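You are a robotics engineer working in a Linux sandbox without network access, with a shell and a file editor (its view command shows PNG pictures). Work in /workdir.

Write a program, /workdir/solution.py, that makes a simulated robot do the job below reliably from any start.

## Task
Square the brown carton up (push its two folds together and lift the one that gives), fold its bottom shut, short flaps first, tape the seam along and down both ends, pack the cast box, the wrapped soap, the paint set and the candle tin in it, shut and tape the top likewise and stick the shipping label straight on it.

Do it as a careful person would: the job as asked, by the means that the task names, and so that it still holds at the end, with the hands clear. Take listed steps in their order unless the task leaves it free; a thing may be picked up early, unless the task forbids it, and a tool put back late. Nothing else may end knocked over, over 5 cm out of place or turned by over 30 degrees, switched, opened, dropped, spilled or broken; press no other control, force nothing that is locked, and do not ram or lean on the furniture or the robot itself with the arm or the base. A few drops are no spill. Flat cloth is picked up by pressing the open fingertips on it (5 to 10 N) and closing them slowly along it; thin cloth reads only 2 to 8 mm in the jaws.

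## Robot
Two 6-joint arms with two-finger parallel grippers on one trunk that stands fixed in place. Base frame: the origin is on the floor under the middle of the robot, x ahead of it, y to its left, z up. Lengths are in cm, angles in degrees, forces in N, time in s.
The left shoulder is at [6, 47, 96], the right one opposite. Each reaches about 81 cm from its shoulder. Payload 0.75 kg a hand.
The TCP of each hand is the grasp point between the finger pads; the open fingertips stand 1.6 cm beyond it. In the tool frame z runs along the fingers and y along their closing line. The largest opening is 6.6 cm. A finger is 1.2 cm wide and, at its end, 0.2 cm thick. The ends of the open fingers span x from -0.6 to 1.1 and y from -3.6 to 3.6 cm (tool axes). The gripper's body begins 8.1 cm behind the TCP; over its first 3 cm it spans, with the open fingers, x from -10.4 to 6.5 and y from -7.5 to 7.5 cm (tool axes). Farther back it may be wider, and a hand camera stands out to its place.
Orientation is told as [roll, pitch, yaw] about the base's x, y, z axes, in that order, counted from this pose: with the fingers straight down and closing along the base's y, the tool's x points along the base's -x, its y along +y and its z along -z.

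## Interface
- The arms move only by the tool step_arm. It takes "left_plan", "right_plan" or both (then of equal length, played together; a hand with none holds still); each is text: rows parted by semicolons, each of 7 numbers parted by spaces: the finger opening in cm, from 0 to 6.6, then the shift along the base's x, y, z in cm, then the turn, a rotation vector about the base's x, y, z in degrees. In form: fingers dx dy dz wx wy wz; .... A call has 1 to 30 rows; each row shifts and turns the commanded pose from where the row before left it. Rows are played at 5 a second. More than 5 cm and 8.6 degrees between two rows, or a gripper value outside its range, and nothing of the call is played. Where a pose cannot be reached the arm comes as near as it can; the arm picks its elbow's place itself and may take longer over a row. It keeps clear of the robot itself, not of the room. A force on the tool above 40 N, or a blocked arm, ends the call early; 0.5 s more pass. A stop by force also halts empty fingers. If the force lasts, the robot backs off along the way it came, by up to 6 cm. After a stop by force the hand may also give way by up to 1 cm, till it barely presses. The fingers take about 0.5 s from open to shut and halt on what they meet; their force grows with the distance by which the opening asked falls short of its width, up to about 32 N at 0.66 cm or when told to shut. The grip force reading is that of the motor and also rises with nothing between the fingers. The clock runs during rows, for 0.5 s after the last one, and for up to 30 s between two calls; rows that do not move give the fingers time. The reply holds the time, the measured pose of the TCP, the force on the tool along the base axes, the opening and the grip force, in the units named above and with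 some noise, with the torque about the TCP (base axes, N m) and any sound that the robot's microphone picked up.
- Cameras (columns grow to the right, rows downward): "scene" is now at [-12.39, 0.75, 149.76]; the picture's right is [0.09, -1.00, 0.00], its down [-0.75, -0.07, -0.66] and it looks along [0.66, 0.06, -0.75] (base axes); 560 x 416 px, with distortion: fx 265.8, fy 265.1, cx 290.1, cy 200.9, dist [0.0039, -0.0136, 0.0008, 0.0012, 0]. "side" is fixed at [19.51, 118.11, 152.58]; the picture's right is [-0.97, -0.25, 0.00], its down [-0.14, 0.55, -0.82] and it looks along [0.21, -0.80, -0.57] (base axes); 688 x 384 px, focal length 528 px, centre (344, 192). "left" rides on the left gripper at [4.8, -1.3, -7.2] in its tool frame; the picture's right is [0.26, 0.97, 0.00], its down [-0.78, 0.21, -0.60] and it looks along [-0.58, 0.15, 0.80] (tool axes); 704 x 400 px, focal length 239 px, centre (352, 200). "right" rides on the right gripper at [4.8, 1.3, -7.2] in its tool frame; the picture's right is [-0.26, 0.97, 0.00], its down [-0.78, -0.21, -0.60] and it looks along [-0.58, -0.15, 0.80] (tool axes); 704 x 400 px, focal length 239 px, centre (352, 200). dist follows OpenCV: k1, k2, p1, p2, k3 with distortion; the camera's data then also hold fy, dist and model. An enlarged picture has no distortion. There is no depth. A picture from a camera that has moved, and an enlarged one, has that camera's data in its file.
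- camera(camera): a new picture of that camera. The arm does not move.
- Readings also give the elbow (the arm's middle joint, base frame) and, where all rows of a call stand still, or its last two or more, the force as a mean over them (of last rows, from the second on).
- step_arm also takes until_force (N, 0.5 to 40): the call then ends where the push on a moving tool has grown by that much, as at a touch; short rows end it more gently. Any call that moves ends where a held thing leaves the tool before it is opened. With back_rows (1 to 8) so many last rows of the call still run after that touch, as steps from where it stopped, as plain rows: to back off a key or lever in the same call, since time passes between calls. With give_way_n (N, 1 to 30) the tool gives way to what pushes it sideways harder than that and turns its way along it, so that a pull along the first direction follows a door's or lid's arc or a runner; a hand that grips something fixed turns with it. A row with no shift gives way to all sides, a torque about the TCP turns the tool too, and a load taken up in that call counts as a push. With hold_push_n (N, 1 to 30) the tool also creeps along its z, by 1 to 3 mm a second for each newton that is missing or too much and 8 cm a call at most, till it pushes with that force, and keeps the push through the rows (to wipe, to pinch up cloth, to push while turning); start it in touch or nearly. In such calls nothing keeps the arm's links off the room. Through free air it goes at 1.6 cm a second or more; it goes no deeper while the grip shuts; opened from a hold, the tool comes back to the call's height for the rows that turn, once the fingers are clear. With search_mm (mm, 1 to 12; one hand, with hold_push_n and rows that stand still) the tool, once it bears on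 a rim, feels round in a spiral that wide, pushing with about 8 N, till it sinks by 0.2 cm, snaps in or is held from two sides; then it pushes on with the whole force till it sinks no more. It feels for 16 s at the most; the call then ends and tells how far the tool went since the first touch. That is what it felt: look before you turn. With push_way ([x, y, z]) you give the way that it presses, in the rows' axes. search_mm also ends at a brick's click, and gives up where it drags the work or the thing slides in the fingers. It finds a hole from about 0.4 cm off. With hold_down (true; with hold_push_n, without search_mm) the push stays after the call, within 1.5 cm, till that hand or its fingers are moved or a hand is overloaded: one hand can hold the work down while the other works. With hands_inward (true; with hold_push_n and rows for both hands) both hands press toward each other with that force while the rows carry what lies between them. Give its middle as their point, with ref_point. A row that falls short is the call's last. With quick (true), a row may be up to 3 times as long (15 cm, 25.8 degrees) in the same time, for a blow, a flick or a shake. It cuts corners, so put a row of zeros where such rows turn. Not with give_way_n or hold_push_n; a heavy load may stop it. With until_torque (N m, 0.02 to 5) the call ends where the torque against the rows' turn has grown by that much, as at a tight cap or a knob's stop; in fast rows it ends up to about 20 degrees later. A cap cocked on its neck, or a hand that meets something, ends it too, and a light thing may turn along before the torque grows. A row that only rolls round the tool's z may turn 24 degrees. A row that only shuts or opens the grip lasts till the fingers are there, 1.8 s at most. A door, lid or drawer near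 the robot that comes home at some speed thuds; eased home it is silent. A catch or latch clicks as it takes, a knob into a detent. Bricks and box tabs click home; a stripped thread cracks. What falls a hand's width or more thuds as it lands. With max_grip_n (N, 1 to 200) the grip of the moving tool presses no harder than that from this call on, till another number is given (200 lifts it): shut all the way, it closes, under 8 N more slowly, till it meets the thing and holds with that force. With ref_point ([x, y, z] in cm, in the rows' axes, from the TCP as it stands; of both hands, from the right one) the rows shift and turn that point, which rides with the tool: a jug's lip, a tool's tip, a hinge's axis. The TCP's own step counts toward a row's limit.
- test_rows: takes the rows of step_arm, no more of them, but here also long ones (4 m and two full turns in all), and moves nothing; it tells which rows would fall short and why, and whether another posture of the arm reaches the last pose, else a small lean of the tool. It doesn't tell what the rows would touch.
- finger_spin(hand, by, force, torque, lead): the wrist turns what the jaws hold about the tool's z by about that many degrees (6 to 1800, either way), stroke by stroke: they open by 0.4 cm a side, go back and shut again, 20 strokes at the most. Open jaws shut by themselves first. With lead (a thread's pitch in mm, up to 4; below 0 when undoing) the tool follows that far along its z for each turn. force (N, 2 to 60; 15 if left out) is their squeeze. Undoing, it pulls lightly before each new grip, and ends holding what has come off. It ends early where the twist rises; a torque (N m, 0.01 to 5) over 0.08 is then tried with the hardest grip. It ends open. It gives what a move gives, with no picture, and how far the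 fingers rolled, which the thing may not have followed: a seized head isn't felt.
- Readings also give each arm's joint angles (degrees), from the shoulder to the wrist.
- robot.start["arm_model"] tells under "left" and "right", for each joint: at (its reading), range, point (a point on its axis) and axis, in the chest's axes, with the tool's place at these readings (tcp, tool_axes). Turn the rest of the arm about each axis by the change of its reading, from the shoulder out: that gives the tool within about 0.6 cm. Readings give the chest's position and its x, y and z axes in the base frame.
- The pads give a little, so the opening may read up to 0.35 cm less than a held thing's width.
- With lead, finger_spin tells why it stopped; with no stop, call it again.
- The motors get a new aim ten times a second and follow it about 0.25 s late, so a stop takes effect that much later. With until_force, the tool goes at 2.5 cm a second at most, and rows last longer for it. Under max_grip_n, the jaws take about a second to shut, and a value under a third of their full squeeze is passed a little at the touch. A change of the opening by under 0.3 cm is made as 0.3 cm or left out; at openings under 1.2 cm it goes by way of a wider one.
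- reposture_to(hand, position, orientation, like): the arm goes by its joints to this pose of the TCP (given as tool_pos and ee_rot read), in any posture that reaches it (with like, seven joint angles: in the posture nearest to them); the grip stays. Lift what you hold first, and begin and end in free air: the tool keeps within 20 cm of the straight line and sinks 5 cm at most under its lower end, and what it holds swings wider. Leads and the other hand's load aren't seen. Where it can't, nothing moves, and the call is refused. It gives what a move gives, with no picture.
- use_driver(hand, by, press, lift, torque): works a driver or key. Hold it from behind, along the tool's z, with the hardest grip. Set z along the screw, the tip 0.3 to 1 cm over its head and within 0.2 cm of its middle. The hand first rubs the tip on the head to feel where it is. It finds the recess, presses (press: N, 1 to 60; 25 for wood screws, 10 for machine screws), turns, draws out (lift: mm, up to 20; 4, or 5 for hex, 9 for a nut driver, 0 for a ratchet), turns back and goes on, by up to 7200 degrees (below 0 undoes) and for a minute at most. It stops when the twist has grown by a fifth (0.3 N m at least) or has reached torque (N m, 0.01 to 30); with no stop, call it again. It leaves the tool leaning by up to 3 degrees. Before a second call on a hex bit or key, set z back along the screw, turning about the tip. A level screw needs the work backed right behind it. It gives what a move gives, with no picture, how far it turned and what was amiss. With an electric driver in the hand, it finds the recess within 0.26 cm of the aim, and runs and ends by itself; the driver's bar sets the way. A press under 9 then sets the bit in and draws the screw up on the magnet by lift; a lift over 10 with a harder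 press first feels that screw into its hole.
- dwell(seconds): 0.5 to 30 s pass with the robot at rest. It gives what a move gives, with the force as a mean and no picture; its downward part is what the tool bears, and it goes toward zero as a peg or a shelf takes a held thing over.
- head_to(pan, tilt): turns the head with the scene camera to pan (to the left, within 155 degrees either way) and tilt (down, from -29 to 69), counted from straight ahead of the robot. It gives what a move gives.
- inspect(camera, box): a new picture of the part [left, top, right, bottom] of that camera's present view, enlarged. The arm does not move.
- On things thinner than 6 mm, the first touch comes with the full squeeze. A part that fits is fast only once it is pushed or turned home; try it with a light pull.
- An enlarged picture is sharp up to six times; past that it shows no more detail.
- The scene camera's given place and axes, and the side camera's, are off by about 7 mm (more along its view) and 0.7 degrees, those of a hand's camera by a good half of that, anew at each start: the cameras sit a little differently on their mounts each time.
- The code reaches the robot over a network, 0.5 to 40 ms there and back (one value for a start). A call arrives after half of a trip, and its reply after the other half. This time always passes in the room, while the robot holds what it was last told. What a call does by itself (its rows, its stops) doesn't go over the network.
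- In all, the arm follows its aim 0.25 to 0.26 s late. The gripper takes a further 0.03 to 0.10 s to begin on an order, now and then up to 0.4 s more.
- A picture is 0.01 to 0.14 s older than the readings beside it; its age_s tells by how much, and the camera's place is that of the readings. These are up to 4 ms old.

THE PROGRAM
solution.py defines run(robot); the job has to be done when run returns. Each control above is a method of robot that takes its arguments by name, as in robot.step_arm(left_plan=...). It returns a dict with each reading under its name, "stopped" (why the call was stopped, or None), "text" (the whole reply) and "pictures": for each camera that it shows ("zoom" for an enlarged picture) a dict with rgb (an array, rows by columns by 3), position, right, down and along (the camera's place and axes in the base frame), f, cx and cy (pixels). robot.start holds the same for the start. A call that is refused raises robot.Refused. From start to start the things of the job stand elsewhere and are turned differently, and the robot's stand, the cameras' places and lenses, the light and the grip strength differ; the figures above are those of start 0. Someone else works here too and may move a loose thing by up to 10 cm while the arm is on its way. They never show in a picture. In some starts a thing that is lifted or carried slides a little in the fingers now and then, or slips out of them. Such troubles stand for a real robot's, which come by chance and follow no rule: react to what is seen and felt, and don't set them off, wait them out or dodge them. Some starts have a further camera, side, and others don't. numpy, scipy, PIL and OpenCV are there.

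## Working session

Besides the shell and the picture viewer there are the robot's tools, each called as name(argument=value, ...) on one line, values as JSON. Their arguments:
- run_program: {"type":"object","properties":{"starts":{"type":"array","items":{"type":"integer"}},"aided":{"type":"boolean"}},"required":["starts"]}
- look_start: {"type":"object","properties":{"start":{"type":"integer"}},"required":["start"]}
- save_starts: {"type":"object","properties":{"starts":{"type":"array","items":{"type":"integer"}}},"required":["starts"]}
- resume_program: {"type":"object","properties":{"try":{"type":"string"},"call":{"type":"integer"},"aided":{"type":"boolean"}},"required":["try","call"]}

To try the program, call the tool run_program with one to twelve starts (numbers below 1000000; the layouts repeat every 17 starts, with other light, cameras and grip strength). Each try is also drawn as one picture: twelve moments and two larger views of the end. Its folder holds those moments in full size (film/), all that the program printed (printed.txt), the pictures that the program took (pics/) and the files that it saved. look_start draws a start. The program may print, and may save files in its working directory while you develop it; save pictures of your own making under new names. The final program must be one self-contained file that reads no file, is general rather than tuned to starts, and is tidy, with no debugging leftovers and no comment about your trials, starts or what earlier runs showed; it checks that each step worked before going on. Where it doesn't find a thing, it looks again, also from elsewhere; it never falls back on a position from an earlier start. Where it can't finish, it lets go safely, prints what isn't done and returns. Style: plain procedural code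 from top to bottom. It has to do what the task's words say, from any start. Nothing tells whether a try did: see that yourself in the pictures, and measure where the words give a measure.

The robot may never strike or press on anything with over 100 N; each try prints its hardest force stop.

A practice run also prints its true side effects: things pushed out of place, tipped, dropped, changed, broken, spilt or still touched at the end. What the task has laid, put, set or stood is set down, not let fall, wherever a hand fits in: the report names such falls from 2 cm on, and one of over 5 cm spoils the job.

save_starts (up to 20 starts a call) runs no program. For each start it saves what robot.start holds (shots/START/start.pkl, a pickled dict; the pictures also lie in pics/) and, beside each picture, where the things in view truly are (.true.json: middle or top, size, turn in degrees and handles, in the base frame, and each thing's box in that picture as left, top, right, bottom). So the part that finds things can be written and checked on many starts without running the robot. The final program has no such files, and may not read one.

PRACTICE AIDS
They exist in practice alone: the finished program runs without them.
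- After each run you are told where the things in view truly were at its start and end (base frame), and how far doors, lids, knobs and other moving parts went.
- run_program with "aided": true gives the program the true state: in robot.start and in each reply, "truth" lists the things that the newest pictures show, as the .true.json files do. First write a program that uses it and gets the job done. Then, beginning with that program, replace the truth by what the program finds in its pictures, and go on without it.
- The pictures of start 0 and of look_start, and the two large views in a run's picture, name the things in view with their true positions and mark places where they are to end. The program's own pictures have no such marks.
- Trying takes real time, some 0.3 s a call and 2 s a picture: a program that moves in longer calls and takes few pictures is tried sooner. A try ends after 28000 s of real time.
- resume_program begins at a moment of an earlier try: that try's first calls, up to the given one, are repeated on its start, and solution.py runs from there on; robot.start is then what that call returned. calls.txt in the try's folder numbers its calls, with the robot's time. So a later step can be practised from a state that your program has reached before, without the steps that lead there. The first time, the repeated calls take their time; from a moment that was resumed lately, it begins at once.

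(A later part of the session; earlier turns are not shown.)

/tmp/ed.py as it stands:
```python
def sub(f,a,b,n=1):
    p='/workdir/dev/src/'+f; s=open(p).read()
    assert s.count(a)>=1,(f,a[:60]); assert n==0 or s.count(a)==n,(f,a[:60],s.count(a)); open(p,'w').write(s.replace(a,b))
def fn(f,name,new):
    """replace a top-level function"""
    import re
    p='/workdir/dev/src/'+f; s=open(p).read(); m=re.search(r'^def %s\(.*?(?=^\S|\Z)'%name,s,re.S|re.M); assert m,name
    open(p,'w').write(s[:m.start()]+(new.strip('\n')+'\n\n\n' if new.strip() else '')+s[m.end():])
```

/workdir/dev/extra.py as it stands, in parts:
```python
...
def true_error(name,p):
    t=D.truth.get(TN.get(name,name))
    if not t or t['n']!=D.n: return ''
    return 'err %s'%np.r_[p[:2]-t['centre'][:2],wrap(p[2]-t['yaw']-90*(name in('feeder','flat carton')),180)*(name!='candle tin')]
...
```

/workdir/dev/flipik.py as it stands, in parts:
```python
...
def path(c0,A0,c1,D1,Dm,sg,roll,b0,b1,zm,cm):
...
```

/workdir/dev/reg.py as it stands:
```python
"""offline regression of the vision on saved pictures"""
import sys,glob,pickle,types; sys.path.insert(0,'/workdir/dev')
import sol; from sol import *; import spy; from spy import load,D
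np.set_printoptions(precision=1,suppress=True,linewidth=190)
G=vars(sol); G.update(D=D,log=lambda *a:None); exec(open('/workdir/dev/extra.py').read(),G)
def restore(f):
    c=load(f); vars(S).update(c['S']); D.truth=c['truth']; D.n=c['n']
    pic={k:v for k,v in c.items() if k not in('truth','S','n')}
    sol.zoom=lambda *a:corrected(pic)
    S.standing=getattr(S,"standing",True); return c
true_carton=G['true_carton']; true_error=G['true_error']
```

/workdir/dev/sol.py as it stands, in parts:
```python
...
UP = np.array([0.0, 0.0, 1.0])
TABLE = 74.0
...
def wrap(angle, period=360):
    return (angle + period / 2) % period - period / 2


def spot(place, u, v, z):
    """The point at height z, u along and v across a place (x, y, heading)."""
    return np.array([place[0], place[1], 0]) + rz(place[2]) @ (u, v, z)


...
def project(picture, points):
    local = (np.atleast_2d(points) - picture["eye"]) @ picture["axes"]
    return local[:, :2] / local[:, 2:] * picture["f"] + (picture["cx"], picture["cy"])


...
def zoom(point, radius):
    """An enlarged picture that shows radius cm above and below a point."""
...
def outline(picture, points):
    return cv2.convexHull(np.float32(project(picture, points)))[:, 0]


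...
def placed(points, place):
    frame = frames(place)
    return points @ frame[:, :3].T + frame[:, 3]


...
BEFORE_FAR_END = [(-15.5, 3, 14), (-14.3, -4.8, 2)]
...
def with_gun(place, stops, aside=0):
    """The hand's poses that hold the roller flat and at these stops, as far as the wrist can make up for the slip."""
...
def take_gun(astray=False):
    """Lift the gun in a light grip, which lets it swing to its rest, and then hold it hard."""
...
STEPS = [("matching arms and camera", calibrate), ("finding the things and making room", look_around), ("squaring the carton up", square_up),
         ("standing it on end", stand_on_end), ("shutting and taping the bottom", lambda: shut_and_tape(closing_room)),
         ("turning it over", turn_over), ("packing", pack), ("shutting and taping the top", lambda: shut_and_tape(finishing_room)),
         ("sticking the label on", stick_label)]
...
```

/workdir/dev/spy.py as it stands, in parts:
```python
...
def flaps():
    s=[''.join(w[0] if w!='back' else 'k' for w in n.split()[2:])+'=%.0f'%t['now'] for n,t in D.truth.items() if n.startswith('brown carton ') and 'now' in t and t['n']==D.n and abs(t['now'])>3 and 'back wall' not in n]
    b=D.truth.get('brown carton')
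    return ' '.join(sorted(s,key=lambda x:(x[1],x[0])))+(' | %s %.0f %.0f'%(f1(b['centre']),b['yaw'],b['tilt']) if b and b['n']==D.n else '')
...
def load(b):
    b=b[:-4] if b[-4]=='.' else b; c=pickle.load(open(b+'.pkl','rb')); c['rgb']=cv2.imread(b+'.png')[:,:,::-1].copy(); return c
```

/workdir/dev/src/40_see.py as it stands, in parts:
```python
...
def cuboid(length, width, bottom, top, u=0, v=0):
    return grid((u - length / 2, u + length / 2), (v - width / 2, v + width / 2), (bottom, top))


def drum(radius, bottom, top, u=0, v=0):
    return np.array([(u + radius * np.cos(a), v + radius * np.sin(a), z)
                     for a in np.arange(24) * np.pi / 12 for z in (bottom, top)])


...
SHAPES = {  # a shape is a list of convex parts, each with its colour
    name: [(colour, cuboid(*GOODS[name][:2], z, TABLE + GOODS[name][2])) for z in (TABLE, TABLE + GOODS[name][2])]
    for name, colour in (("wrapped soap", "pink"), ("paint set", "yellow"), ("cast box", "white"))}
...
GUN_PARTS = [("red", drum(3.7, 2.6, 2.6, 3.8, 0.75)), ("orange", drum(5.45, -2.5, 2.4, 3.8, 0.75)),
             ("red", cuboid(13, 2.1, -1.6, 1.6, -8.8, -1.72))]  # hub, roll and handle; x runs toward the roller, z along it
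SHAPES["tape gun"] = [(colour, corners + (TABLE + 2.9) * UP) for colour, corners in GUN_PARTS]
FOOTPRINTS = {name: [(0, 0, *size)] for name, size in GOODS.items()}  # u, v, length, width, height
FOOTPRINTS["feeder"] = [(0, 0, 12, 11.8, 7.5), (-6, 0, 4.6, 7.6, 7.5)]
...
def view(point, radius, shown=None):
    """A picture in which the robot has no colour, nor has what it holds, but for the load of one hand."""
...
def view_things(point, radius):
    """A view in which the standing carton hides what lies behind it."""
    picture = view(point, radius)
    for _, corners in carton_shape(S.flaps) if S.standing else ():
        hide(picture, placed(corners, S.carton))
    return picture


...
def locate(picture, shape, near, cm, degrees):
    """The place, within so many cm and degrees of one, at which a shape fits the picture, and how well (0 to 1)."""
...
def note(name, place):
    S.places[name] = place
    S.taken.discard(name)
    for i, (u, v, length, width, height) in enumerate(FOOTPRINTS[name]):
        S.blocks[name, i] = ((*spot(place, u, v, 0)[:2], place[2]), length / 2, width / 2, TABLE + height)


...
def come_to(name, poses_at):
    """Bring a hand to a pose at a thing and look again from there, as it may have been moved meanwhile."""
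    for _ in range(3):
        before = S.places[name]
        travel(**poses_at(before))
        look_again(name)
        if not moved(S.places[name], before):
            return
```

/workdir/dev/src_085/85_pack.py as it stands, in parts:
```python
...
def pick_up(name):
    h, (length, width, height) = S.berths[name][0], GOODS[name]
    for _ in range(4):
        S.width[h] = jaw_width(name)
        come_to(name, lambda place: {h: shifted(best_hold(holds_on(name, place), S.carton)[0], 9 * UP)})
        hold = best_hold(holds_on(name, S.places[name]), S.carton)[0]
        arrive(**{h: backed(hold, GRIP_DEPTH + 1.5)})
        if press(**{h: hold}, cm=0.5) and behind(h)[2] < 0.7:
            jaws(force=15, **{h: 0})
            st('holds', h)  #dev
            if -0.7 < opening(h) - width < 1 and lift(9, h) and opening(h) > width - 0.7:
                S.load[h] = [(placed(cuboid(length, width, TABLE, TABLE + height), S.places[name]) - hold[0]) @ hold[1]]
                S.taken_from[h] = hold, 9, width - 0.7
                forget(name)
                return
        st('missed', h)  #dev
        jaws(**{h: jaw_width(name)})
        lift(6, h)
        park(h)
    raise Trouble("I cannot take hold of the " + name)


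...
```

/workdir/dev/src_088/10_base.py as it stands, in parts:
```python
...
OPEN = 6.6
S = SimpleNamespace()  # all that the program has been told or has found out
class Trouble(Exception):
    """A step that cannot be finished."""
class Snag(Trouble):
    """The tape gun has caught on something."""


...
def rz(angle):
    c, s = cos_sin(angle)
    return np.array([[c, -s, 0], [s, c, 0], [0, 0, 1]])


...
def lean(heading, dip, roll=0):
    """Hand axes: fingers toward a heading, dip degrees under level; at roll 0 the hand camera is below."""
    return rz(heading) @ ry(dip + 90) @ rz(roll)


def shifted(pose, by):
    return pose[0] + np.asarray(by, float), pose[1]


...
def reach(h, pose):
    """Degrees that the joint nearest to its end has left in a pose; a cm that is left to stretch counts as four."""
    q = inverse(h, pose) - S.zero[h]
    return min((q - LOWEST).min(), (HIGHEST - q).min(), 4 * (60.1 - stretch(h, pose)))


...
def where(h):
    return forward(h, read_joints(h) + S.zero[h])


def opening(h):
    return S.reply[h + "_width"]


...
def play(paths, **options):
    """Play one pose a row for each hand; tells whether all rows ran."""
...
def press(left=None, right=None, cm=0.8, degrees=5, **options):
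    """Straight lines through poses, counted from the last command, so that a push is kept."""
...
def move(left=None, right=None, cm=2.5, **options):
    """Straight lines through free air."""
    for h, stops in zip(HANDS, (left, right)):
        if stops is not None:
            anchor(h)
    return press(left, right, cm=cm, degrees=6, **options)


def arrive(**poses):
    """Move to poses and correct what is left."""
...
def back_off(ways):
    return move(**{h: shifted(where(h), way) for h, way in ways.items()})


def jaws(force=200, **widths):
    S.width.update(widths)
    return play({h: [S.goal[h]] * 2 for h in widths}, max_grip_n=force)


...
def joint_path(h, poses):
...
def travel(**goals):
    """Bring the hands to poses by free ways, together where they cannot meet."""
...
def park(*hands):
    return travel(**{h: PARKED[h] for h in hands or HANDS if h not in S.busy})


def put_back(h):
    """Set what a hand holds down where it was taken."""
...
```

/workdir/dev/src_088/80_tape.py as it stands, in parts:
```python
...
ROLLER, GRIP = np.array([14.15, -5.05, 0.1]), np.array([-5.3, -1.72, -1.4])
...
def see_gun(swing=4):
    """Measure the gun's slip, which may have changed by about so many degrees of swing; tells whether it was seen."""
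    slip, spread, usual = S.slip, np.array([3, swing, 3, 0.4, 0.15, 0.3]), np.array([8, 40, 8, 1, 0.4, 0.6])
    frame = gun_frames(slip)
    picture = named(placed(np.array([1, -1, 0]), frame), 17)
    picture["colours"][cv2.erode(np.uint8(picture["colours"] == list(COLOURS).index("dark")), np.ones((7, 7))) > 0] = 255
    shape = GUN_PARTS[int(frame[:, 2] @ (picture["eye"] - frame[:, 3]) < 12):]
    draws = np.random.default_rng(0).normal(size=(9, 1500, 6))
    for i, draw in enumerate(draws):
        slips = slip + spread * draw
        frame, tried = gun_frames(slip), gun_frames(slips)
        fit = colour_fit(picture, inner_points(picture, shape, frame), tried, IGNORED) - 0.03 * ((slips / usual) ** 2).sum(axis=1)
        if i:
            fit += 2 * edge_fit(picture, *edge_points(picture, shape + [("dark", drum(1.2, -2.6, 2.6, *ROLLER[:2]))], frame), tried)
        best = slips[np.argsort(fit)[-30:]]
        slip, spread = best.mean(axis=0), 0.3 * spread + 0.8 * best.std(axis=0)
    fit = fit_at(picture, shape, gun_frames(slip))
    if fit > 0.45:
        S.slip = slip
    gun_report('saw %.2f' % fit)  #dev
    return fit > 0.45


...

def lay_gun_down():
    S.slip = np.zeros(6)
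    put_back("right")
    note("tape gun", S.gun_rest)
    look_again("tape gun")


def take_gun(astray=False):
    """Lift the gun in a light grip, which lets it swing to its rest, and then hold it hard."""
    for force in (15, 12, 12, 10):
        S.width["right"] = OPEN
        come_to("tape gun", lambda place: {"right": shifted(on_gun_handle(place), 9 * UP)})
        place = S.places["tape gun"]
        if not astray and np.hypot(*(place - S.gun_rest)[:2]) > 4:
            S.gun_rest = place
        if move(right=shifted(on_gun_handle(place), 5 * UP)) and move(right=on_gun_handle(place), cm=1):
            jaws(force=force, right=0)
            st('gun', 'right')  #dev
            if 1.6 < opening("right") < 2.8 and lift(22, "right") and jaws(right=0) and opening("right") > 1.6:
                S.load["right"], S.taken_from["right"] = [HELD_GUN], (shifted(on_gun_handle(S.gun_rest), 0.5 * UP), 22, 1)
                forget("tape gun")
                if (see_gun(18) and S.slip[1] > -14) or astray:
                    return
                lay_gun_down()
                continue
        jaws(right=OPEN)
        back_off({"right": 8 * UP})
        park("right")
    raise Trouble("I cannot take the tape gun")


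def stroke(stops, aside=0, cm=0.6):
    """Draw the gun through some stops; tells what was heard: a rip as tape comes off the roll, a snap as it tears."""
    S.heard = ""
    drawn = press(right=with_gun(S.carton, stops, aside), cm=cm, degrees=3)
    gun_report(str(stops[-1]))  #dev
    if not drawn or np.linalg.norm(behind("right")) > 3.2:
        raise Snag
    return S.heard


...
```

```bash
cd /workdir; python3 - <<'EOF'
import pickle
H=pickle.load(open('runs/088_start256/hist.pkl','rb'))
for h in H:
    if 349<=h['n']<=354 and h['name']!='test_rows': print(h['n'],h['name'],h['r'].get('right_width'),h['r'].get('stopped'),[l for l in h['r']['text'].splitlines() if l.startswith('heard')])
EOF
grep -v test_rows runs/088_start256/calls.txt | sed -n '1,3p;349,354p' | cut -c1-160; ls runs/088_start256/my | grep -A6 "^352"; cat > dev/e1.py <<'EOF'
from ed import *
sub('40_see.py','''FOOTPRINTS = {name''','''OVERTURNED_GUN = [("not red", np.array([(15, 4, 79.6), (5, -4, 79.6), (-4.3, -2.6, 79.6), (-4.9, 2.3, 79.6), (14, 5.3, 79.6)])),
                  ("orange", drum(5.45, TABLE + 0.3, 79.2, 3.8, -0.75)), ("red", cuboid(13, 2.1, 74.6, 77.7, -8.8, 1.72))]
FOOTPRINTS = {name''')
EOF
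cd dev && python3 e1.py && cd .. && ./build final; cat > /tmp/t4.py <<'EOF'
import sys; sys.path.insert(0,'/workdir/dev')
from reg import *
import time
fs=sorted(glob.glob('runs/088*/my/030*named-view.png'))
for r in glob.glob('runs/*start256')+glob.glob('runs/*start206'):
    for f in sorted(glob.glob(r+'/my/*named-view.pkl')):
        c=pickle.load(open(f,'rb')); t=c['truth'].get('red tape gun',{})
        if t.get('n')==c['n'] and t['tilt']>150 and t['centre'][2]<79: fs.append(f[:-3]+'png')
for f in fs[:60]:
    c=restore(f); t=D.truth['red tape gun']; t0=time.time()
    p=view_things(0*UP,1); px=project(p,np.array(t['centre'],float))[0]
    if not(70<px[0]<p['rgb'].shape[1]-70 and 70<px[1]<p['rgb'].shape[0]-70): continue
    print(f[5:25],t['centre'],t['yaw'],t['tilt'],*['%s %.2f'%locate(p,s,(42,-36,0),30,180) for s in (SHAPES['tape gun'],OVERTURNED_GUN)],'%.1f'%(time.time()-t0),flush=True)
EOF
python3 /tmp/t4.py
```

```text
349 step_arm 1.92 None []
350 inspect None None []
351 step_arm 0.0 stopped in row 12 (right hand): the held thing left the tool; the commanded pose is now the measured one []
352 inspect None None []
353 step_arm 0.0 None []
354 step_arm 0.0 None []
1 1.2 s head_to
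2 1.2 s camera
3 3.3 s step_arm
412 807.8 s step_arm
413 807.8 s inspect
414 811.7 s step_arm
415 811.8 s inspect
416 818.4 s step_arm
417 819.1 s step_arm
352_z_named-see_gun.pkl
352_z_named-see_gun.png
359_z_named-see_gun.pkl
359_z_named-see_gun.png
366_z_named-see_gun.pkl
366_z_named-see_gun.png
372_z_named-see_gun.pkl
372_z_named-see_gun.png
final 1989 lines
088_start256/my/030_ [48.2, -49.1, 76.9] 18.0 0 [ 48.5 -48.6  19.1] 0.96 [ 49.5 -49.8  30.8] 0.64 0.5
088_start258/my/030_ [45.0, -54.9, 76.9] 34.0 0 [ 44.2 -54.8  35.3] 0.94 [ 46.6 -57.7  37.6] 0.76 0.5
088_start259/my/030_ [42.9, -31.3, 76.9] 36.0 0 [ 42.4 -31.2  37.3] 0.92 [ 45.7 -35.8  25.2] 0.75 0.4
088_start261/my/030_ [42.9, -44.4, 76.9] 32.0 0 [ 42.5 -44.6  32.4] 0.94 [ 43.6 -45.6  44.6] 0.66 0.4
088_start262/my/030_ [53.3, -45.9, 76.9] 14.0 0 [ 53.9 -45.4  14.8] 0.95 [ 54.2 -45.4  36.3] 0.76 0.4
088_start263/my/030_ [46.1, -42.5, 76.9] 56.0 0 [ 45.5 -42.3  57.2] 0.96 [ 48.4 -44.1  61.1] 0.75 0.4
088_start264/my/030_ [45.1, -47.7, 76.9] 37.0 0 [ 44.6 -47.4  38.2] 0.94 [ 45.1 -47.7  64.2] 0.77 0.4
088_start265/my/030_ [45.9, -56.7, 76.9] 14.0 0 [ 44.9 -57.2  13.8] 0.97 [ 45.  -57.2  33.3] 0.74 0.4
088_start266/my/030_ [44.1, -37.9, 76.9] 16.0 0 [ 44.4 -37.6  16.3] 0.93 [ 44.6 -37.7  38.3] 0.76 0.4
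088_start267/my/030_ [49.5, -47.4, 76.9] 17.0 0 [ 49.5 -47.5  17.2] 0.97 [ 49.9 -47.6  39.7] 0.77 0.4
088_start268/my/030_ [42.9, -44.4, 76.9] 32.0 0 [ 43.1 -43.6  33.5] 0.93 [ 43.1 -43.8  53.7] 0.76 0.4
088_start269/my/030_ [44.4, -42.0, 76.9] 28.0 0 [ 44.7 -41.9  28.5] 0.94 [ 46.1 -42.9  40.7] 0.65 0.4
088_start256/my/445_ [50.4, -37.6, 76.7] 43.0 176 [ 58.6 -22.3 150.2] 0.40 [ 50.8 -35.9  45.4] 0.77 0.4
088_start256/my/446_ [50.4, -37.6, 76.7] 43.0 176 [ 69.2  -6.  -84.6] 0.43 [ 50.6 -37.2  42.4] 0.73 0.4
088_start256/my/448_ [50.4, -37.6, 76.7] 43.0 176 [  10.8  -68.3 -130.6] 0.40 [ 50.9 -36.   45.3] 0.77 0.4
088_start256/my/450_ [50.4, -37.6, 76.7] 43.0 176 [  11.   -67.  -129.8] 0.40 [ 50.6 -37.1  42.4] 0.73 0.4
088_start256/my/453_ [50.4, -37.6, 76.7] 43.0 176 [  11.3  -66.5 -129.7] 0.40 [ 51.1 -35.6  45.3] 0.77 0.4
088_start256/my/458_ [50.4, -37.6, 76.7] 43.0 176 [   9.3  -68.7 -195.4] 0.40 [ 50.9 -36.   45.3] 0.74 0.4
088_start256/my/459_ [50.4, -37.6, 76.7] 43.0 176 [  37.3  -48.8 -135.4] 0.49 [ 50.8 -36.5  45.3] 0.74 0.4
088_start256/my/460_ [50.4, -37.6, 76.7] 43.0 176 [ 59.4 -23.4 153.4] 0.42 [ 51.  -35.9  45.4] 0.74 0.4
088_start256/my/461_ [50.4, -37.6, 76.7] 43.0 176 [ 66.9  -6.4 -68.5] 0.43 [ 50.9 -36.   45.3] 0.75 0.5
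088_start256/my/463_ [50.4, -37.6, 76.7] 43.0 176 [  11.   -66.7 -129.9] 0.40 [ 50.8 -36.1  45.3] 0.75 0.4
088_start256/my/465_ [50.4, -37.6, 76.7] 43.0 176 [  11.   -66.9 -129.9] 0.40 [ 50.8 -36.1  45.3] 0.77 0.5
088_start256/my/468_ [50.4, -37.6, 76.7] 43.0 176 [  11.6  -67.6 -129.4] 0.40 [ 51.2 -35.5  45.3] 0.75 0.5
088_start256/my/481_ [50.4, -37.6, 76.7] 43.0 176 [  37.1  -48.6 -138.2] 0.49 [ 50.8 -36.3  45.3] 0.75 0.4
088_start256/my/482_ [50.4, -37.6, 76.7] 43.0 176 [ 55.6 -18.3 -87.2] 0.42 [ 51.  -35.7  45.8] 0.75 0.5
088_start256/my/483_ [50.4, -37.6, 76.7] 43.0 176 [ 63.5  -6.2 -45.4] 0.41 [ 51.  -35.9  45.3] 0.74 0.4
088_start256/my/485_ [50.4, -37.6, 76.7] 43.0 176 [  11.   -66.4 -129.9] 0.40 [ 50.8 -36.2  45.3] 0.75 0.5
088_start256/my/487_ [50.4, -37.6, 76.7] 43.0 176 [  10.9  -66.4 -130.3] 0.40 [ 50.8 -36.2  45.3] 0.75 0.4
088_start256/my/490_ [50.4, -37.6, 76.7] 43.0 176 [  11.4  -66.6 -129.4] 0.40 [ 51.1 -35.6  45.3] 0.77 0.4
088_start256/my/500_ [50.4, -37.6, 76.7] 43.0 176 [  37.4  -48.9 -134.1] 0.47 [ 51.  -36.   45.3] 0.73 0.4
088_start256/my/501_ [50.4, -37.6, 76.7] 43.0 176 [ 59.7 -23.3 150.7] 0.42 [ 51.  -35.8  45.8] 0.75 0.5
088_start256/my/502_ [50.4, -37.6, 76.7] 43.0 176 [ 66.8  -6.  -66.4] 0.42 [ 51.  -36.   45.3] 0.74 0.4
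088_start256/my/504_ [50.4, -37.6, 76.7] 43.0 176 [  11.   -66.6 -129.9] 0.40 [ 50.8 -36.   45.4] 0.76 0.5
088_start256/my/506_ [50.4, -37.6, 76.7] 43.0 176 [  10.8  -66.5 -130.2] 0.40 [ 51.  -36.   45.3] 0.74 0.4
088_start256/my/509_ [50.4, -37.6, 76.7] 43.0 176 [  10.2  -66.4 -135.2] 0.40 [ 51.2 -35.5  45.3] 0.75 0.5
088_start256/my/513_ [50.4, -37.6, 76.7] 43.0 176 [  34.7  -48.4 -146.6] 0.53 [ 51.  -35.9  45.3] 0.74 0.4
088_start256/my/519_ [50.4, -37.6, 76.7] 43.0 176 [  37.3  -48.7 -135.4] 0.48 [ 50.9 -36.2  45.3] 0.73 0.4
088_start256/my/520_ [50.4, -37.6, 76.7] 43.0 176 [ 59.4 -22.  150.5] 0.40 [ 51.1 -35.7  45.7] 0.75 0.4
088_start256/my/521_ [50.4, -37.6, 76.7] 43.0 176 [  70.4  -10.2 -177. ] 0.35 [ 50.8 -36.   45.3] 0.76 0.4
088_start256/my/523_ [50.4, -37.6, 76.7] 43.0 176 [  10.8  -66.6 -130.2] 0.40 [ 50.4 -36.4  45.3] 0.78 0.4
088_start256/my/525_ [50.4, -37.6, 76.7] 43.0 176 [  10.3  -66.7 -132.6] 0.40 [ 50.4 -36.4  45.3] 0.78 0.5
088_start256/my/528_ [50.4, -37.6, 76.7] 43.0 176 [ 50.1 -13.5 -46.6] 0.39 [ 51.1 -35.6  45.3] 0.75 0.4
088_start256/my/538_ [50.4, -37.6, 76.7] 43.0 176 [  37.1  -48.6 -137.3] 0.50 [ 50.9 -36.   45.3] 0.74 0.4
088_start256/my/539_ [50.4, -37.6, 76.7] 43.0 176 [   9.3  -68.7 -195.4] 0.40 [ 50.8 -36.8  45.3] 0.70 0.4
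088_start256/my/540_ [50.4, -37.6, 76.7] 43.0 176 [  37.3  -48.7 -135.4] 0.48 [ 51.  -36.1  45.3] 0.72 0.4
088_start256/my/541_ [50.4, -37.6, 76.7] 43.0 176 [  61.5  -20.7 -166.1] 0.42 [ 51.1 -35.7  46. ] 0.75 0.4
088_start256/my/542_ [50.4, -37.6, 76.7] 43.0 176 [ 53.8 -15.4 -63. ] 0.41 [ 51.  -35.8  45.3] 0.74 0.4
088_start256/my/544_ [50.4, -37.6, 76.7] 43.0 176 [ 50.4 -15.1 -46.9] 0.40 [ 50.4 -36.4  45.3] 0.78 0.4
088_start256/my/546_ [50.4, -37.6, 76.7] 43.0 176 [ 50.4 -15.1 -46.9] 0.40 [ 50.9 -35.9  45.3] 0.76 0.4
088_start256/my/549_ [50.4, -37.6, 76.7] 43.0 176 [ 63.6 -12.3 -38.8] 0.41 [ 51.  -35.7  45.3] 0.74 0.4
```

```bash
cd /workdir; cat > /tmp/t5.py <<'EOF'
import sys; sys.path.insert(0,'/workdir/dev')
from reg import *
pal=np.zeros((256,3),np.uint8); pal[:9]=[(120,160,120),(255,255,255),(200,150,255),(0,255,255),(0,200,0),(60,120,180),(0,140,255),(0,0,255),(40,40,40)]; pal[255]=(255,0,0)
T=[]
for n in (445,446):
    c=restore(glob.glob('runs/088_start256/my/%d*.png'%n)[0]); t=D.truth['red tape gun']; p=view_things(0*UP,1)
    place,fit=locate(p,OVERTURNED_GUN,(42,-36,0),30,180); print(place,fit,t, 'handle est',spot(place,-9.36,1.66,76.1))
    px=project(p,np.array(t['centre'],float))[0].astype(int); im=c['rgb'][:,:,::-1].copy(); cm=pal[p['colours']].copy()
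    for _,corners in OVERTURNED_GUN:
        cv2.polylines(cm,[np.int32(outline(p,placed(corners,place)))],True,(0,0,0),1)
    r=int(p['f']*20/100); cut=lambda a:cv2.resize(a[max(0,px[1]-r):px[1]+r,max(0,px[0]-r):px[0]+r],(600,600))
    T.append(np.hstack([cut(im),cut(cm)]))
cv2.imwrite('v/a.png',np.vstack(T))
EOF
python3 /tmp/t5.py
```

```text
[ 50.8 -35.9  45.4] 0.7691913 {'name': 'red tape gun', 'centre': [50.4, -37.6, 76.7], 'size': [30.7, 12.5, 5.8], 'yaw': 43.0, 'tilt': 176, 'foot_top_z': [72.7, 80.8], 'handles': [[42.4, -42.7, 76.1]], 't': 983.7, 'n': 445} handle est [ 43.  -41.4  76.1]
[ 50.6 -37.2  42.4] 0.7274425 {'name': 'red tape gun', 'centre': [50.4, -37.6, 76.7], 'size': [30.7, 12.5, 5.8], 'yaw': 43.0, 'tilt': 176, 'foot_top_z': [72.7, 80.8], 'handles': [[42.4, -42.7, 76.1]], 't': 983.7, 'n': 446} handle est [ 42.5 -42.3  76.1]
```

View /workdir/v/a.png

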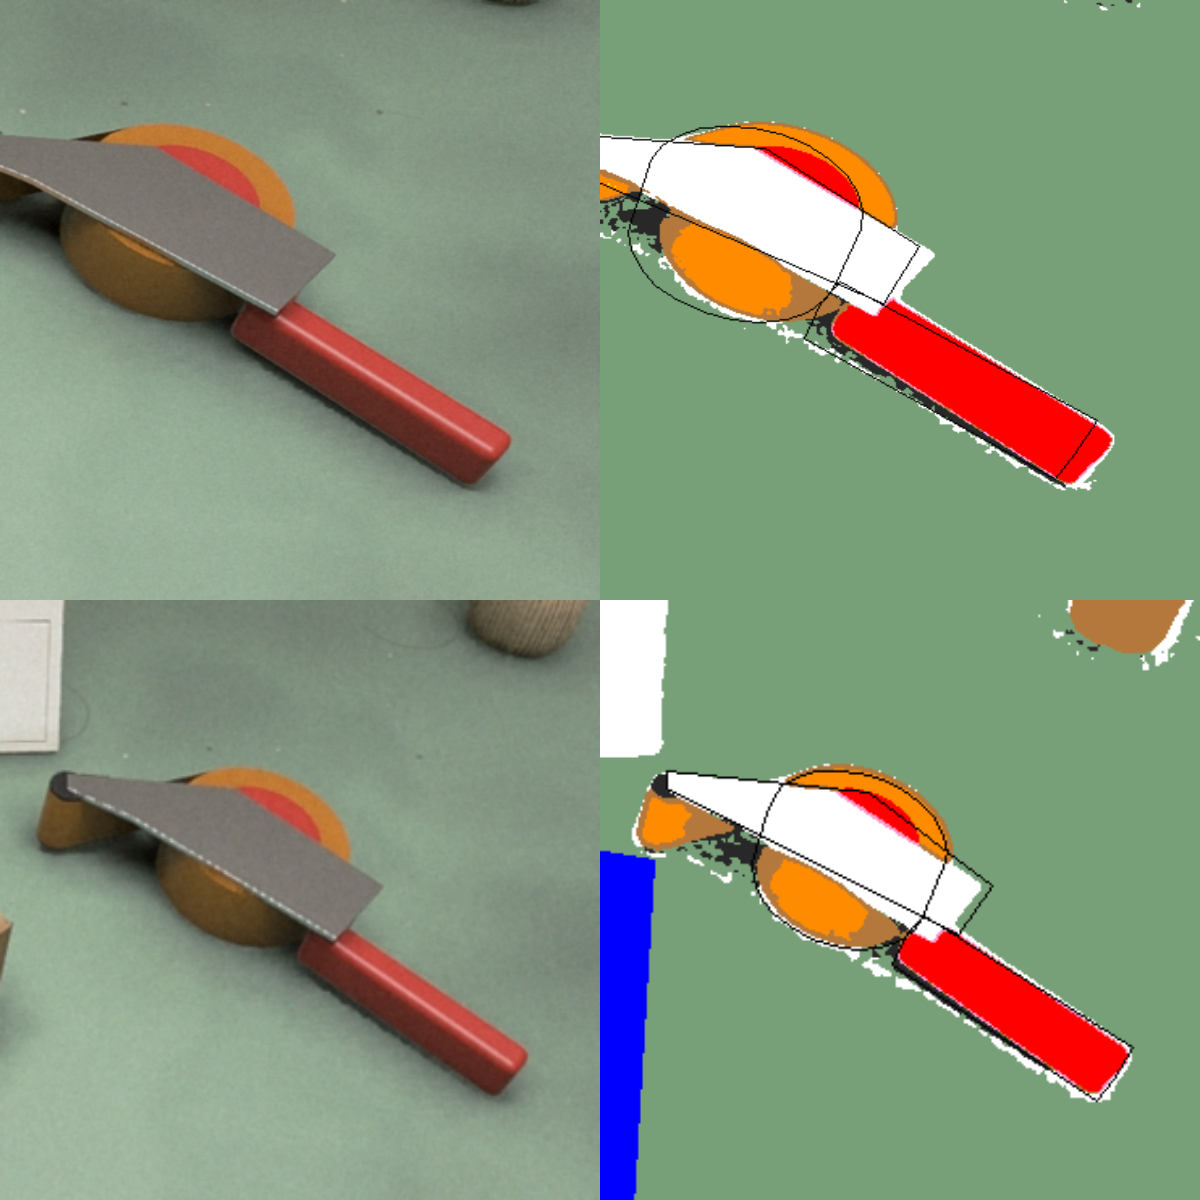

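```bash
cd /workdir; cat > dev/e1.py <<'EOF'
from ed import *
sub('40_see.py','''OVERTURNED_GUN = [("not red", np.array([(15, 4, 79.6), (5, -4, 79.6), (-4.3, -2.6, 79.6), (-4.9, 2.3, 79.6), (14, 5.3, 79.6)])),
                  ("orange", drum(5.45, TABLE + 0.3, 79.2, 3.8, -0.75)), ("red", cuboid(13, 2.1, 74.6, 77.7, -8.8, 1.72))]
''','''OVERTURNED_GUN = [("white", np.array([(15, 4.4, 79.6), (5, -3.7, 79.6), (-4.1, -2.2, 79.6), (-4.9, 2.6, 79.6), (14.3, 5.6, 79.6)]))]
OVERTURNED_GUN += [(colour, corners * (1, -1, 1) + z * UP) for (colour, corners), z in zip(GUN_PARTS, (76.7, 76.8, 76.1))]
''')
sub('10_base.py','''    """The tape gun has caught on something."""''','''    """The tape gun has caught on something or has slipped from the hand."""''')
sub('80_tape.py','''    slip, spread, usual = S.slip,''','''    if opening("right") < 1.2:
        raise Snag
    slip, spread, usual = S.slip,''')
fn('80_tape.py','lay_gun_down','''def turn_gun_over(place):
    """Let the overturned gun hang from the end of its handle and lay it down the other way, where it belongs."""
    def over_rest(u, height, dip):
        return spot(S.gun_rest, u - 12.8, GRIP[1], TABLE + height), lean(S.gun_rest[2] + 183, dip)

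    holds = [(spot(place, -12.8, -GRIP[1], TABLE + 0.8), lean(place[2] + twist, 90)) for twist in (0, 8, -8)]
    hold = next((pose for pose in holds if reach("right", pose) > 3), holds[0])
    S.width["right"] = OPEN
    if travel(right=shifted(hold, 9 * UP)) and arrive(right=shifted(hold, 5 * UP)) and move(right=hold, cm=1):
        jaws(force=15, right=0)
        st('end', 'right'); log(D.truth['red tape gun'])  #dev
        if opening("right") > 1.6 and press(right=[shifted(hold, rz(place[2]) @ way) for way in ((2, 0, 12), (9, 0, 25), (13, 0, 31))], cm=1.5):
            st('hangs', 'right'); zoom(where('right')[0] - 10 * UP, 25); log(D.truth['red tape gun'])  #dev
            jaws(right=0)
            play({"right": joint_path("right", [S.goal["right"], over_rest(15, 32, 100), over_rest(24, 30, 125)])})
            st('over', 'right'); zoom(where('right')[0] - 10 * UP, 25); log(D.truth['red tape gun'])  #dev
            press(right=[over_rest(*stop) for stop in ((12, 22, 110), (4.5, 14, 100), (0, 1.3, 90))], cm=1.2)
            st('laid', 'right'); zoom(where('right')[0], 25); log(D.truth['red tape gun'])  #dev
    jaws(right=OPEN)
    back_off({"right": 8 * UP})


def find_gun():
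    """Look for the gun wherever it may have fallen, and have it lie on its plate."""
    for _ in range(4):
        park("right")
        near = np.mean(S.table_x) + 2, -38, 0
        picture = view_things(spot(near, 0, 0, TABLE + 2), 28)
        (place, fit), (other, other_fit) = (locate(picture, shape, near, 28, 180) for shape in (SHAPES["tape gun"], OVERTURNED_GUN))
        log('  gun', place, true_error('tape gun', place), '%.2f' % fit, other, '%.2f' % other_fit)  #dev
        if fit > max(other_fit, 0.55):
            note("tape gun", place)
            return
        if other_fit > 0.55:
            turn_gun_over(other)
        else:
            park()
    raise Trouble("I do not find the tape gun lying right")


def lay_gun_down():
    S.slip = np.zeros(6)
    put_back("right")
    note("tape gun", S.gun_rest)
    find_gun()
''')
sub('80_tape.py','''    for force in (15, 12, 12, 10):
''','''    for i, force in enumerate((15, 12, 12, 10)):
''')
sub('80_tape.py','''        if not astray and np.hypot''','''        if not (astray or i) and np.hypot''')
sub('80_tape.py','''        back_off({"right": 8 * UP})
        park("right")
    raise Trouble("I cannot take''','''        back_off({"right": 8 * UP})
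        find_gun()
    raise Trouble("I cannot take''')
sub('80_tape.py','''    if not drawn or np.linalg''','''    if not drawn or opening("right") < 1.2 or np.linalg''')
sub('80_tape.py','''    for _ in range(3):
        if S.flaps["left"] == S.flaps["right"] == 90:
            S.width''','''    for _ in range(4):
        if S.flaps["left"] == S.flaps["right"] == 90:
            S.width''')
EOF
cd dev && python3 e1.py && cd .. && ./build final && python3 dev/lint.py; python3 /tmp/t5.py | cut -c1-40; python3 /tmp/t4.py | awk 'NR<=12 || NR%5==0'
```

```text
final 2026 lines
undefined set() unused set()
[ 50.7 -37.2  42.3] 0.86827576 {'name': 
[ 50.7 -37.1  41.7] 0.88822114 {'name': 
088_start256/my/030_ [48.2, -49.1, 76.9] 18.0 0 [ 48.5 -48.6  19.1] 0.96 [ 48.9 -49.1  46.7] 0.70 0.4
088_start258/my/030_ [45.0, -54.9, 76.9] 34.0 0 [ 44.2 -54.8  35.3] 0.94 [ 44.4 -55.2  59.9] 0.69 0.5
088_start259/my/030_ [42.9, -31.3, 76.9] 36.0 0 [ 42.4 -31.2  37.3] 0.92 [ 42.9 -31.5  64.1] 0.68 0.4
088_start261/my/030_ [42.9, -44.4, 76.9] 32.0 0 [ 42.5 -44.6  32.4] 0.94 [ 42.8 -45.   58. ] 0.68 0.4
088_start262/my/030_ [53.3, -45.9, 76.9] 14.0 0 [ 53.9 -45.4  14.8] 0.95 [ 54.2 -45.8  41.3] 0.69 0.4
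088_start263/my/030_ [46.1, -42.5, 76.9] 56.0 0 [ 45.5 -42.3  57.2] 0.96 [ 46.2 -42.4  87.7] 0.69 0.4
088_start264/my/030_ [45.1, -47.7, 76.9] 37.0 0 [ 44.6 -47.4  38.2] 0.94 [ 45.  -47.8  62.7] 0.70 0.4
088_start265/my/030_ [45.9, -56.7, 76.9] 14.0 0 [ 44.9 -57.2  13.8] 0.97 [ 45.2 -57.8  42. ] 0.60 0.5
088_start266/my/030_ [44.1, -37.9, 76.9] 16.0 0 [ 44.4 -37.6  16.3] 0.93 [ 44.6 -37.8  41.5] 0.69 0.4
088_start267/my/030_ [49.5, -47.4, 76.9] 17.0 0 [ 49.5 -47.5  17.2] 0.97 [ 49.9 -48.   44.3] 0.69 0.4
088_start268/my/030_ [42.9, -44.4, 76.9] 32.0 0 [ 43.1 -43.6  33.5] 0.93 [ 43.4 -44.   60.4] 0.68 0.4
088_start269/my/030_ [44.4, -42.0, 76.9] 28.0 0 [ 44.7 -41.9  28.5] 0.94 [ 45.  -42.3  54.3] 0.71 0.4
088_start256/my/448_ [50.4, -37.6, 76.7] 43.0 176 [  10.8  -68.3 -130.6] 0.40 [ 50.7 -37.1  41.7] 0.89 0.4
088_start256/my/460_ [50.4, -37.6, 76.7] 43.0 176 [ 59.4 -23.4 153.4] 0.42 [ 51.  -37.4  45.3] 0.85 0.5
088_start256/my/481_ [50.4, -37.6, 76.7] 43.0 176 [  37.1  -48.6 -138.2] 0.49 [ 50.8 -37.1  42.4] 0.89 0.4
088_start256/my/490_ [50.4, -37.6, 76.7] 43.0 176 [  11.4  -66.6 -129.4] 0.40 [ 50.9 -36.6  41.4] 0.90 0.4
088_start256/my/506_ [50.4, -37.6, 76.7] 43.0 176 [  10.8  -66.5 -130.2] 0.40 [ 50.9 -37.3  45.4] 0.86 0.5
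088_start256/my/521_ [50.4, -37.6, 76.7] 43.0 176 [  70.4  -10.2 -177. ] 0.35 [ 50.6 -37.1  41.5] 0.88 0.4
088_start256/my/539_ [50.4, -37.6, 76.7] 43.0 176 [   9.3  -68.7 -195.4] 0.40 [ 50.6 -37.2  42.4] 0.88 0.4
088_start256/my/546_ [50.4, -37.6, 76.7] 43.0 176 [ 50.4 -15.1 -46.9] 0.40 [ 50.6 -37.1  41.8] 0.89 0.4
```

```bash
cd /workdir; cat > dev/x_drop.py <<'EOF'

def drop_test():
    for k in range(2):
        take_gun()
        a = S.goal["right"]
        path = joint_path("right", [a, with_gun(np.array([S.table_x[0] + 18, -8, 160.]), BEFORE_FAR_END)[0]])
        play({"right": path[:int(len(path) * (0.3, 0.12)[k]) + 1]})
        jaws(right=OPEN); jaws(right=0)
        back_off({"right": 10 * UP})
        lay_gun_down()
        if np.hypot(*(S.places["tape gun"] - S.gun_rest)[:2]) > 3.5 or abs(wrap(S.places["tape gun"][2] - S.gun_rest[2])) > 22:
            take_gun(astray=True)
            lay_gun_down()
        log('rest', S.gun_rest, D.truth['red tape gun'])
STEPS[2:] = [("drop", drop_test)]
EOF
./build -x dev/x_drop.py
```

```text
(no output)
```

run_program(starts=[265,270,272,263], aided=true)

```text
start 265: the program ran to its end; ended at 181 s after 105 calls; force stops 0; side effects: none; picture: runs/089_start265/film.png
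truly, at the start (base frame, cm): brown carton middle [29.0, -16.5, 74.2], turned -68.0 degrees; cast box middle [30.4, 16.9, 75.5], turned -149.0 degrees; brown carton inside top [25.1, -18.1, 81.8], turned -68.0 degrees; wrapped soap middle [34.8, 6.1, 75.3], turned 45.0 degrees; paint set middle [22.0, -46.4, 75.6], turned -85.0 degrees; candle tin middle [38.5, 31.1, 75.8], turned 73.0 degrees; shipping label middle [49.3, 10.4, 81.5], turned -72.0 degrees; brown carton back top flap middle [42.7, -27.1, 75.1], turned to 0.0 degrees (shut 90.0, open 0.0); brown carton back wall middle [34.7, -30.4, 75.1], turned to 178.0 degrees (shut 90.0, open 0.0); brown carton back bottom flap middle [26.7, -33.6, 75.1], turned to 0.0 degrees (shut 90.0, open 0.0); brown carton front top flap middle [37.0, -13.2, 74.2], turned to 0.0 degrees (shut 90.0, open 0.0); brown carton left top flap middle [35.3, -10.1, 74.8], turned to 0.0 degrees (shut 90.0, open 0.0); brown carton left wall middle [27.7, -13.3, 74.8], turned to 2.0 degrees (shut 90.0, open 0.0); leaflet middle [69.1, -23.7, 87.3], turned -94.0 degrees; brown carton left bottom flap middle [20.0, -16.4, 74.8], turned to 0.0 degrees (shut 90.0, open 0.0); label feeder middle [51.8, 11.2, 77.7], turned -72.0 degrees
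truly, at the end (base frame, cm): brown carton middle [27.5, -15.7, 74.2], turned -62.0 degrees; cast box middle [30.4, 16.9, 75.5], turned -149.0 degrees; brown carton inside top [23.7, -17.7, 81.8], turned -62.0 degrees; wrapped soap middle [51.3, 28.6, 75.3], turned 46.0 degrees; paint set middle [22.0, -46.4, 75.6], turned -85.0 degrees; candle tin middle [38.5, 31.1, 75.8], turned 73.0 degrees; shipping label middle [49.3, 10.4, 81.5], turned -72.0 degrees; red tape gun middle [45.6, -57.0, 76.9], turned 17.0 degrees; brown carton back bottom flap middle [26.8, -33.0, 75.1], turned to 0.0 degrees (shut 90.0, open 0.0); brown carton back wall middle [34.4, -29.0, 75.1], turned to 178.0 degrees (shut 90.0, open 0.0)
truly, parts that move: brown carton back top flap turns from 90 (shut) to 0 (open) degrees: 0 at the start, 0 to 0.6 on the way, 0.6 at the end; brown carton back wall turns from 90 (shut) to 0 (open) degrees: 178 at the start, 178 to 178 on the way, 178 at the end; brown carton back bottom flap turns from 90 (shut) to 0 (open) degrees: 0 at the start, 0 to 0 on the way, 0 at the end; brown carton front top flap turns from 90 (shut) to 0 (open) degrees: 0 at the start, 0 to 0 on the way, 0 at the end; brown carton left top flap turns from 90 (shut) to 0 (open) degrees: 0 at the start, 0 to 0 on the way, 0 at the end; brown carton left wall turns from 90 (shut) to 0 (open) degrees: 2 at the start, 2 to 2 on the way, 2 at the end; brown carton left bottom flap turns from 90 (shut) to 0 (open) degrees: 0 at the start, 0 to 0 on the way, 0 at the end; brown carton front bottom flap turns from 90 (shut) to 0 (open) degrees: 0 at the start, 0 to 0.1 on the way, 0.1 at the end

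start 270: the program ran to its end; ended at 212 s after 127 calls; force stops 0; side effects: none; picture: runs/089_start270/film.png
truly, at the start (base frame, cm): brown carton middle [35.5, -12.5, 74.2], turned -90.0 degrees; cast box middle [25.5, 7.5, 75.5], turned -88.0 degrees; brown carton inside top [31.3, -12.5, 81.8], turned -90.0 degrees; wrapped soap middle [37.5, 7.0, 75.3], turned 151.0 degrees; paint set middle [24.5, -47.0, 75.6], turned -88.0 degrees; candle tin middle [36.1, 21.9, 75.8], turned 41.0 degrees; shipping label middle [47.5, 13.0, 81.5], turned -90.0 degrees; brown carton back wall middle [35.5, -27.5, 75.1], turned to 178.0 degrees (shut 90.0, open 0.0); brown carton right wall middle [35.5, -31.0, 74.4], turned to 2.0 degrees (shut 90.0, open 0.0); brown carton back top flap middle [44.1, -27.5, 75.1], turned to 0.0 degrees (shut 90.0, open 0.0); brown carton back bottom flap middle [26.9, -27.5, 75.1], turned to 0.0 degrees (shut 90.0, open 0.0); brown carton right top flap middle [43.7, -31.0, 74.4], turned to -0.0 degrees (shut 90.0, open 0.0); brown carton right bottom flap middle [27.3, -31.0, 74.4], turned to -0.0 degrees (shut 90.0, open 0.0); brown carton front top flap middle [44.1, -12.5, 74.2], turned to 0.0 degrees (shut 90.0, open 0.0); brown carton front bottom flap middle [26.9, -12.5, 74.2], turned to 0.0 degrees (shut 90.0, open 0.0); brown carton left wall middle [35.5, -9.0, 74.8], turned to 2.0 degrees (shut 90.0, open 0.0)
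truly, at the end (base frame, cm): brown carton middle [33.0, -10.2, 74.2], turned -84.0 degrees; cast box middle [29.4, 31.6, 75.5], turned -88.0 degrees; brown carton inside top [28.9, -10.6, 81.8], turned -84.0 degrees; wrapped soap middle [45.0, 31.9, 75.3], turned 151.0 degrees; paint set middle [24.5, -47.0, 75.6], turned -88.0 degrees; candle tin middle [36.1, 21.9, 75.8], turned 41.0 degrees; shipping label middle [47.5, 13.0, 81.5], turned -90.0 degrees; red tape gun middle [42.5, -54.3, 76.9], turned 31.0 degrees; brown carton right bottom flap middle [26.7, -29.4, 74.4], turned to -0.1 degrees (shut 90.0, open 0.0); brown carton right wall middle [34.9, -28.6, 74.4], turned to 2.0 degrees (shut 90.0, open 0.0); brown carton back bottom flap middle [26.0, -26.0, 75.1], turned to 0.2 degrees (shut 90.0, open 0.0); brown carton back wall middle [34.6, -25.1, 75.1], turned to 178.0 degrees (shut 90.0, open 0.0)
truly, parts that move: brown carton back wall turns from 90 (shut) to 0 (open) degrees: 178 at the start, 178 to 178 on the way, 178 at the end; brown carton right wall turns from 90 (shut) to 0 (open) degrees: 2 at the start, 2 to 2 on the way, 2 at the end; brown carton back top flap turns from 90 (shut) to 0 (open) degrees: 0 at the start, 0 to 0.4 on the way, 0.4 at the end; brown carton back bottom flap turns from 90 (shut) to 0 (open) degrees: 0 at the start, 0 to 0.2 on the way, 0.2 at the end; brown carton right top flap turns from 90 (shut) to 0 (open) degrees: -0 at the start, -0 to -0 on the way, -0 at the end; brown carton right bottom flap turns from 90 (shut) to 0 (open) degrees: -0 at the start, -0.1 to -0 on the way, -0.1 at the end; brown carton front top flap turns from 90 (shut) to 0 (open) degrees: 0 at the start, 0 to 0 on the way, 0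 at the end; brown carton front bottom flap turns from 90 (shut) to 0 (open) degrees: 0 at the start, 0 to 0 on the way, 0 at the end

start 272: the program ran to its end; ended at 118 s after 77 calls; force stops 0; side effects: none; picture: runs/089_start272/film.png
truly, at the start (base frame, cm): brown carton middle [42.9, 10.0, 74.2], turned -78.0 degrees; cast box middle [39.6, 32.7, 75.5], turned -108.0 degrees; brown carton inside top [38.8, 9.1, 81.8], turned -78.0 degrees; wrapped soap middle [47.6, 32.6, 75.3], turned -90.0 degrees; paint set middle [39.2, -26.5, 75.6], turned -86.0 degrees; candle tin middle [38.5, 43.7, 75.8], turned -109.0 degrees; shipping label middle [62.8, 43.6, 81.5], turned -102.0 degrees; brown carton front bottom flap middle [34.4, 8.2, 74.2], turned to 0.0 degrees (shut 90.0, open 0.0); brown carton back bottom flap middle [37.5, -6.5, 75.1], turned to 0.0 degrees (shut 90.0, open 0.0); brown carton left bottom flap middle [34.1, 11.7, 74.8], turned to 0.0 degrees (shut 90.0, open 0.0); brown carton back wall middle [45.9, -4.7, 75.1], turned to 178.0 degrees (shut 90.0, open 0.0); brown carton left wall middle [42.2, 13.4, 74.8], turned to 2.0 degrees (shut 90.0, open 0.0); brown carton front top flap middle [51.3, 11.7, 74.2], turned to 0.0 degrees (shut 90.0, open 0.0); brown carton back top flap middle [54.4, -3.0, 75.1], turned to 0.0 degrees (shut 90.0, open 0.0); brown carton left top flap middle [50.3, 15.1, 74.8], turned to 0.0 degrees (shut 90.0, open 0.0); label feeder middle [65.3, 43.1, 77.7], turned -102.0 degrees
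truly, at the end (base frame, cm): brown carton middle [42.4, 12.0, 74.2], turned -79.0 degrees; cast box middle [39.6, 32.7, 75.5], turned -108.0 degrees; brown carton inside top [38.3, 11.2, 81.9], turned -79.0 degrees; wrapped soap middle [47.6, 32.6, 75.3], turned -90.0 degrees; paint set middle [39.2, -26.5, 75.6], turned -86.0 degrees; candle tin middle [38.5, 43.7, 75.8], turned -109.0 degrees; shipping label middle [62.8, 43.6, 81.5], turned -102.0 degrees; candle jar middle [51.0, -75.5, 77.0], turned -90.0 degrees
truly, parts that move: brown carton front bottom flap turns from 90 (shut) to 0 (open) degrees: 0 at the start, 0 to 0 on the way, 0 at the end; brown carton back bottom flap turns from 90 (shut) to 0 (open) degrees: 0 at the start, -0.1 to 0 on the way, -0.1 at the end; brown carton left bottom flap turns from 90 (shut) to 0 (open) degrees: 0 at the start, 0 to 0 on the way, 0 at the end; brown carton back wall turns from 90 (shut) to 0 (open) degrees: 178 at the start, 178 to 178 on the way, 178 at the end; brown carton left wall turns from 90 (shut) to 0 (open) degrees: 2 at the start, 2 to 2 on the way, 2 at the end; brown carton front top flap turns from 90 (shut) to 0 (open) degrees: 0 at the start, 0 to 0 on the way, 0 at the end; brown carton back top flap turns from 90 (shut) to 0 (open) degrees: 0 at the start, 0 to 0.6 on the way, 0.6 at the end; brown carton left top flap turns from 90 (shut) to 0 (open) degrees: 0 at the start, 0 to 0 on the way, 0 at the end

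start 263: the program ran to its end; ended at 143 s after 92 calls; force stops 0; side effects: none; picture: runs/089_start263/film.png
truly, at the start (base frame, cm): brown carton middle [36.1, -4.5, 74.2], turned -97.0 degrees; cast box middle [26.2, 30.7, 75.5], turned 5.0 degrees; brown carton inside top [31.9, -3.9, 81.8], turned -97.0 degrees; wrapped soap middle [27.6, 15.6, 75.3], turned 50.0 degrees; paint set middle [25.7, -41.7, 75.6], turned -109.0 degrees; candle tin middle [48.7, 37.8, 75.8], turned 21.0 degrees; shipping label middle [49.4, 21.4, 81.5], turned -120.0 degrees; label feeder middle [51.6, 20.1, 77.7], turned -120.0 degrees; brown carton left wall middle [36.6, -1.0, 74.8], turned to 2.0 degrees (shut 90.0, open 0.0); brown carton left bottom flap middle [28.4, 0.1, 74.8], turned to 0.0 degrees (shut 90.0, open 0.0); brown carton back bottom flap middle [25.7, -18.2, 75.1], turned to 0.0 degrees (shut 90.0, open 0.0); brown carton left top flap middle [44.7, -2.0, 74.8], turned to 0.0 degrees (shut 90.0, open 0.0); brown carton front bottom flap middle [27.6, -3.4, 74.2], turned to 0.0 degrees (shut 90.0, open 0.0); brown carton back wall middle [34.2, -19.3, 75.1], turned to 178.0 degrees (shut 90.0, open 0.0); brown carton right bottom flap middle [25.6, -21.8, 74.4], turned to -0.0 degrees (shut 90.0, open 0.0); brown carton right wall middle [33.8, -22.8, 74.4], turned to 2.0 degrees (shut 90.0, open 0.0)
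truly, at the end (base frame, cm): brown carton middle [36.2, -4.3, 74.2], turned -98.0 degrees; cast box middle [26.2, 30.7, 75.5], turned 5.0 degrees; brown carton inside top [32.0, -3.8, 81.9], turned -98.0 degrees; wrapped soap middle [27.6, 15.6, 75.3], turned 50.0 degrees; paint set middle [25.7, -41.7, 75.6], turned -109.0 degrees; candle tin middle [48.7, 37.8, 75.8], turned 21.0 degrees; shipping label middle [49.4, 21.4, 81.5], turned -120.0 degrees; red tape gun middle [46.9, -42.2, 76.9], turned 58.0 degrees
truly, parts that move: brown carton left wall turns from 90 (shut) to 0 (open) degrees: 2 at the start, 2 to 2 on the way, 2 at the end; brown carton left bottom flap turns from 90 (shut) to 0 (open) degrees: 0 at the start, 0 to 0 on the way, 0 at the end; brown carton back bottom flap turns from 90 (shut) to 0 (open) degrees: 0 at the start, 0 to 0 on the way, 0 at the end; brown carton left top flap turns from 90 (shut) to 0 (open) degrees: 0 at the start, 0 to 0 on the way, 0 at the end; brown carton front bottom flap turns from 90 (shut) to 0 (open) degrees: 0 at the start, 0 to 0 on the way, 0 at the end; brown carton back wall turns from 90 (shut) to 0 (open) degrees: 178 at the start, 178 to 178 on the way, 178 at the end; brown carton right bottom flap turns from 90 (shut) to 0 (open) degrees: -0 at the start, -0 to 0.2 on the way, 0.2 at the end; brown carton right wall turns from 90 (shut) to 0 (open) degrees: 2 at the start, 2 to 2 on the way, 2 at the end
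```

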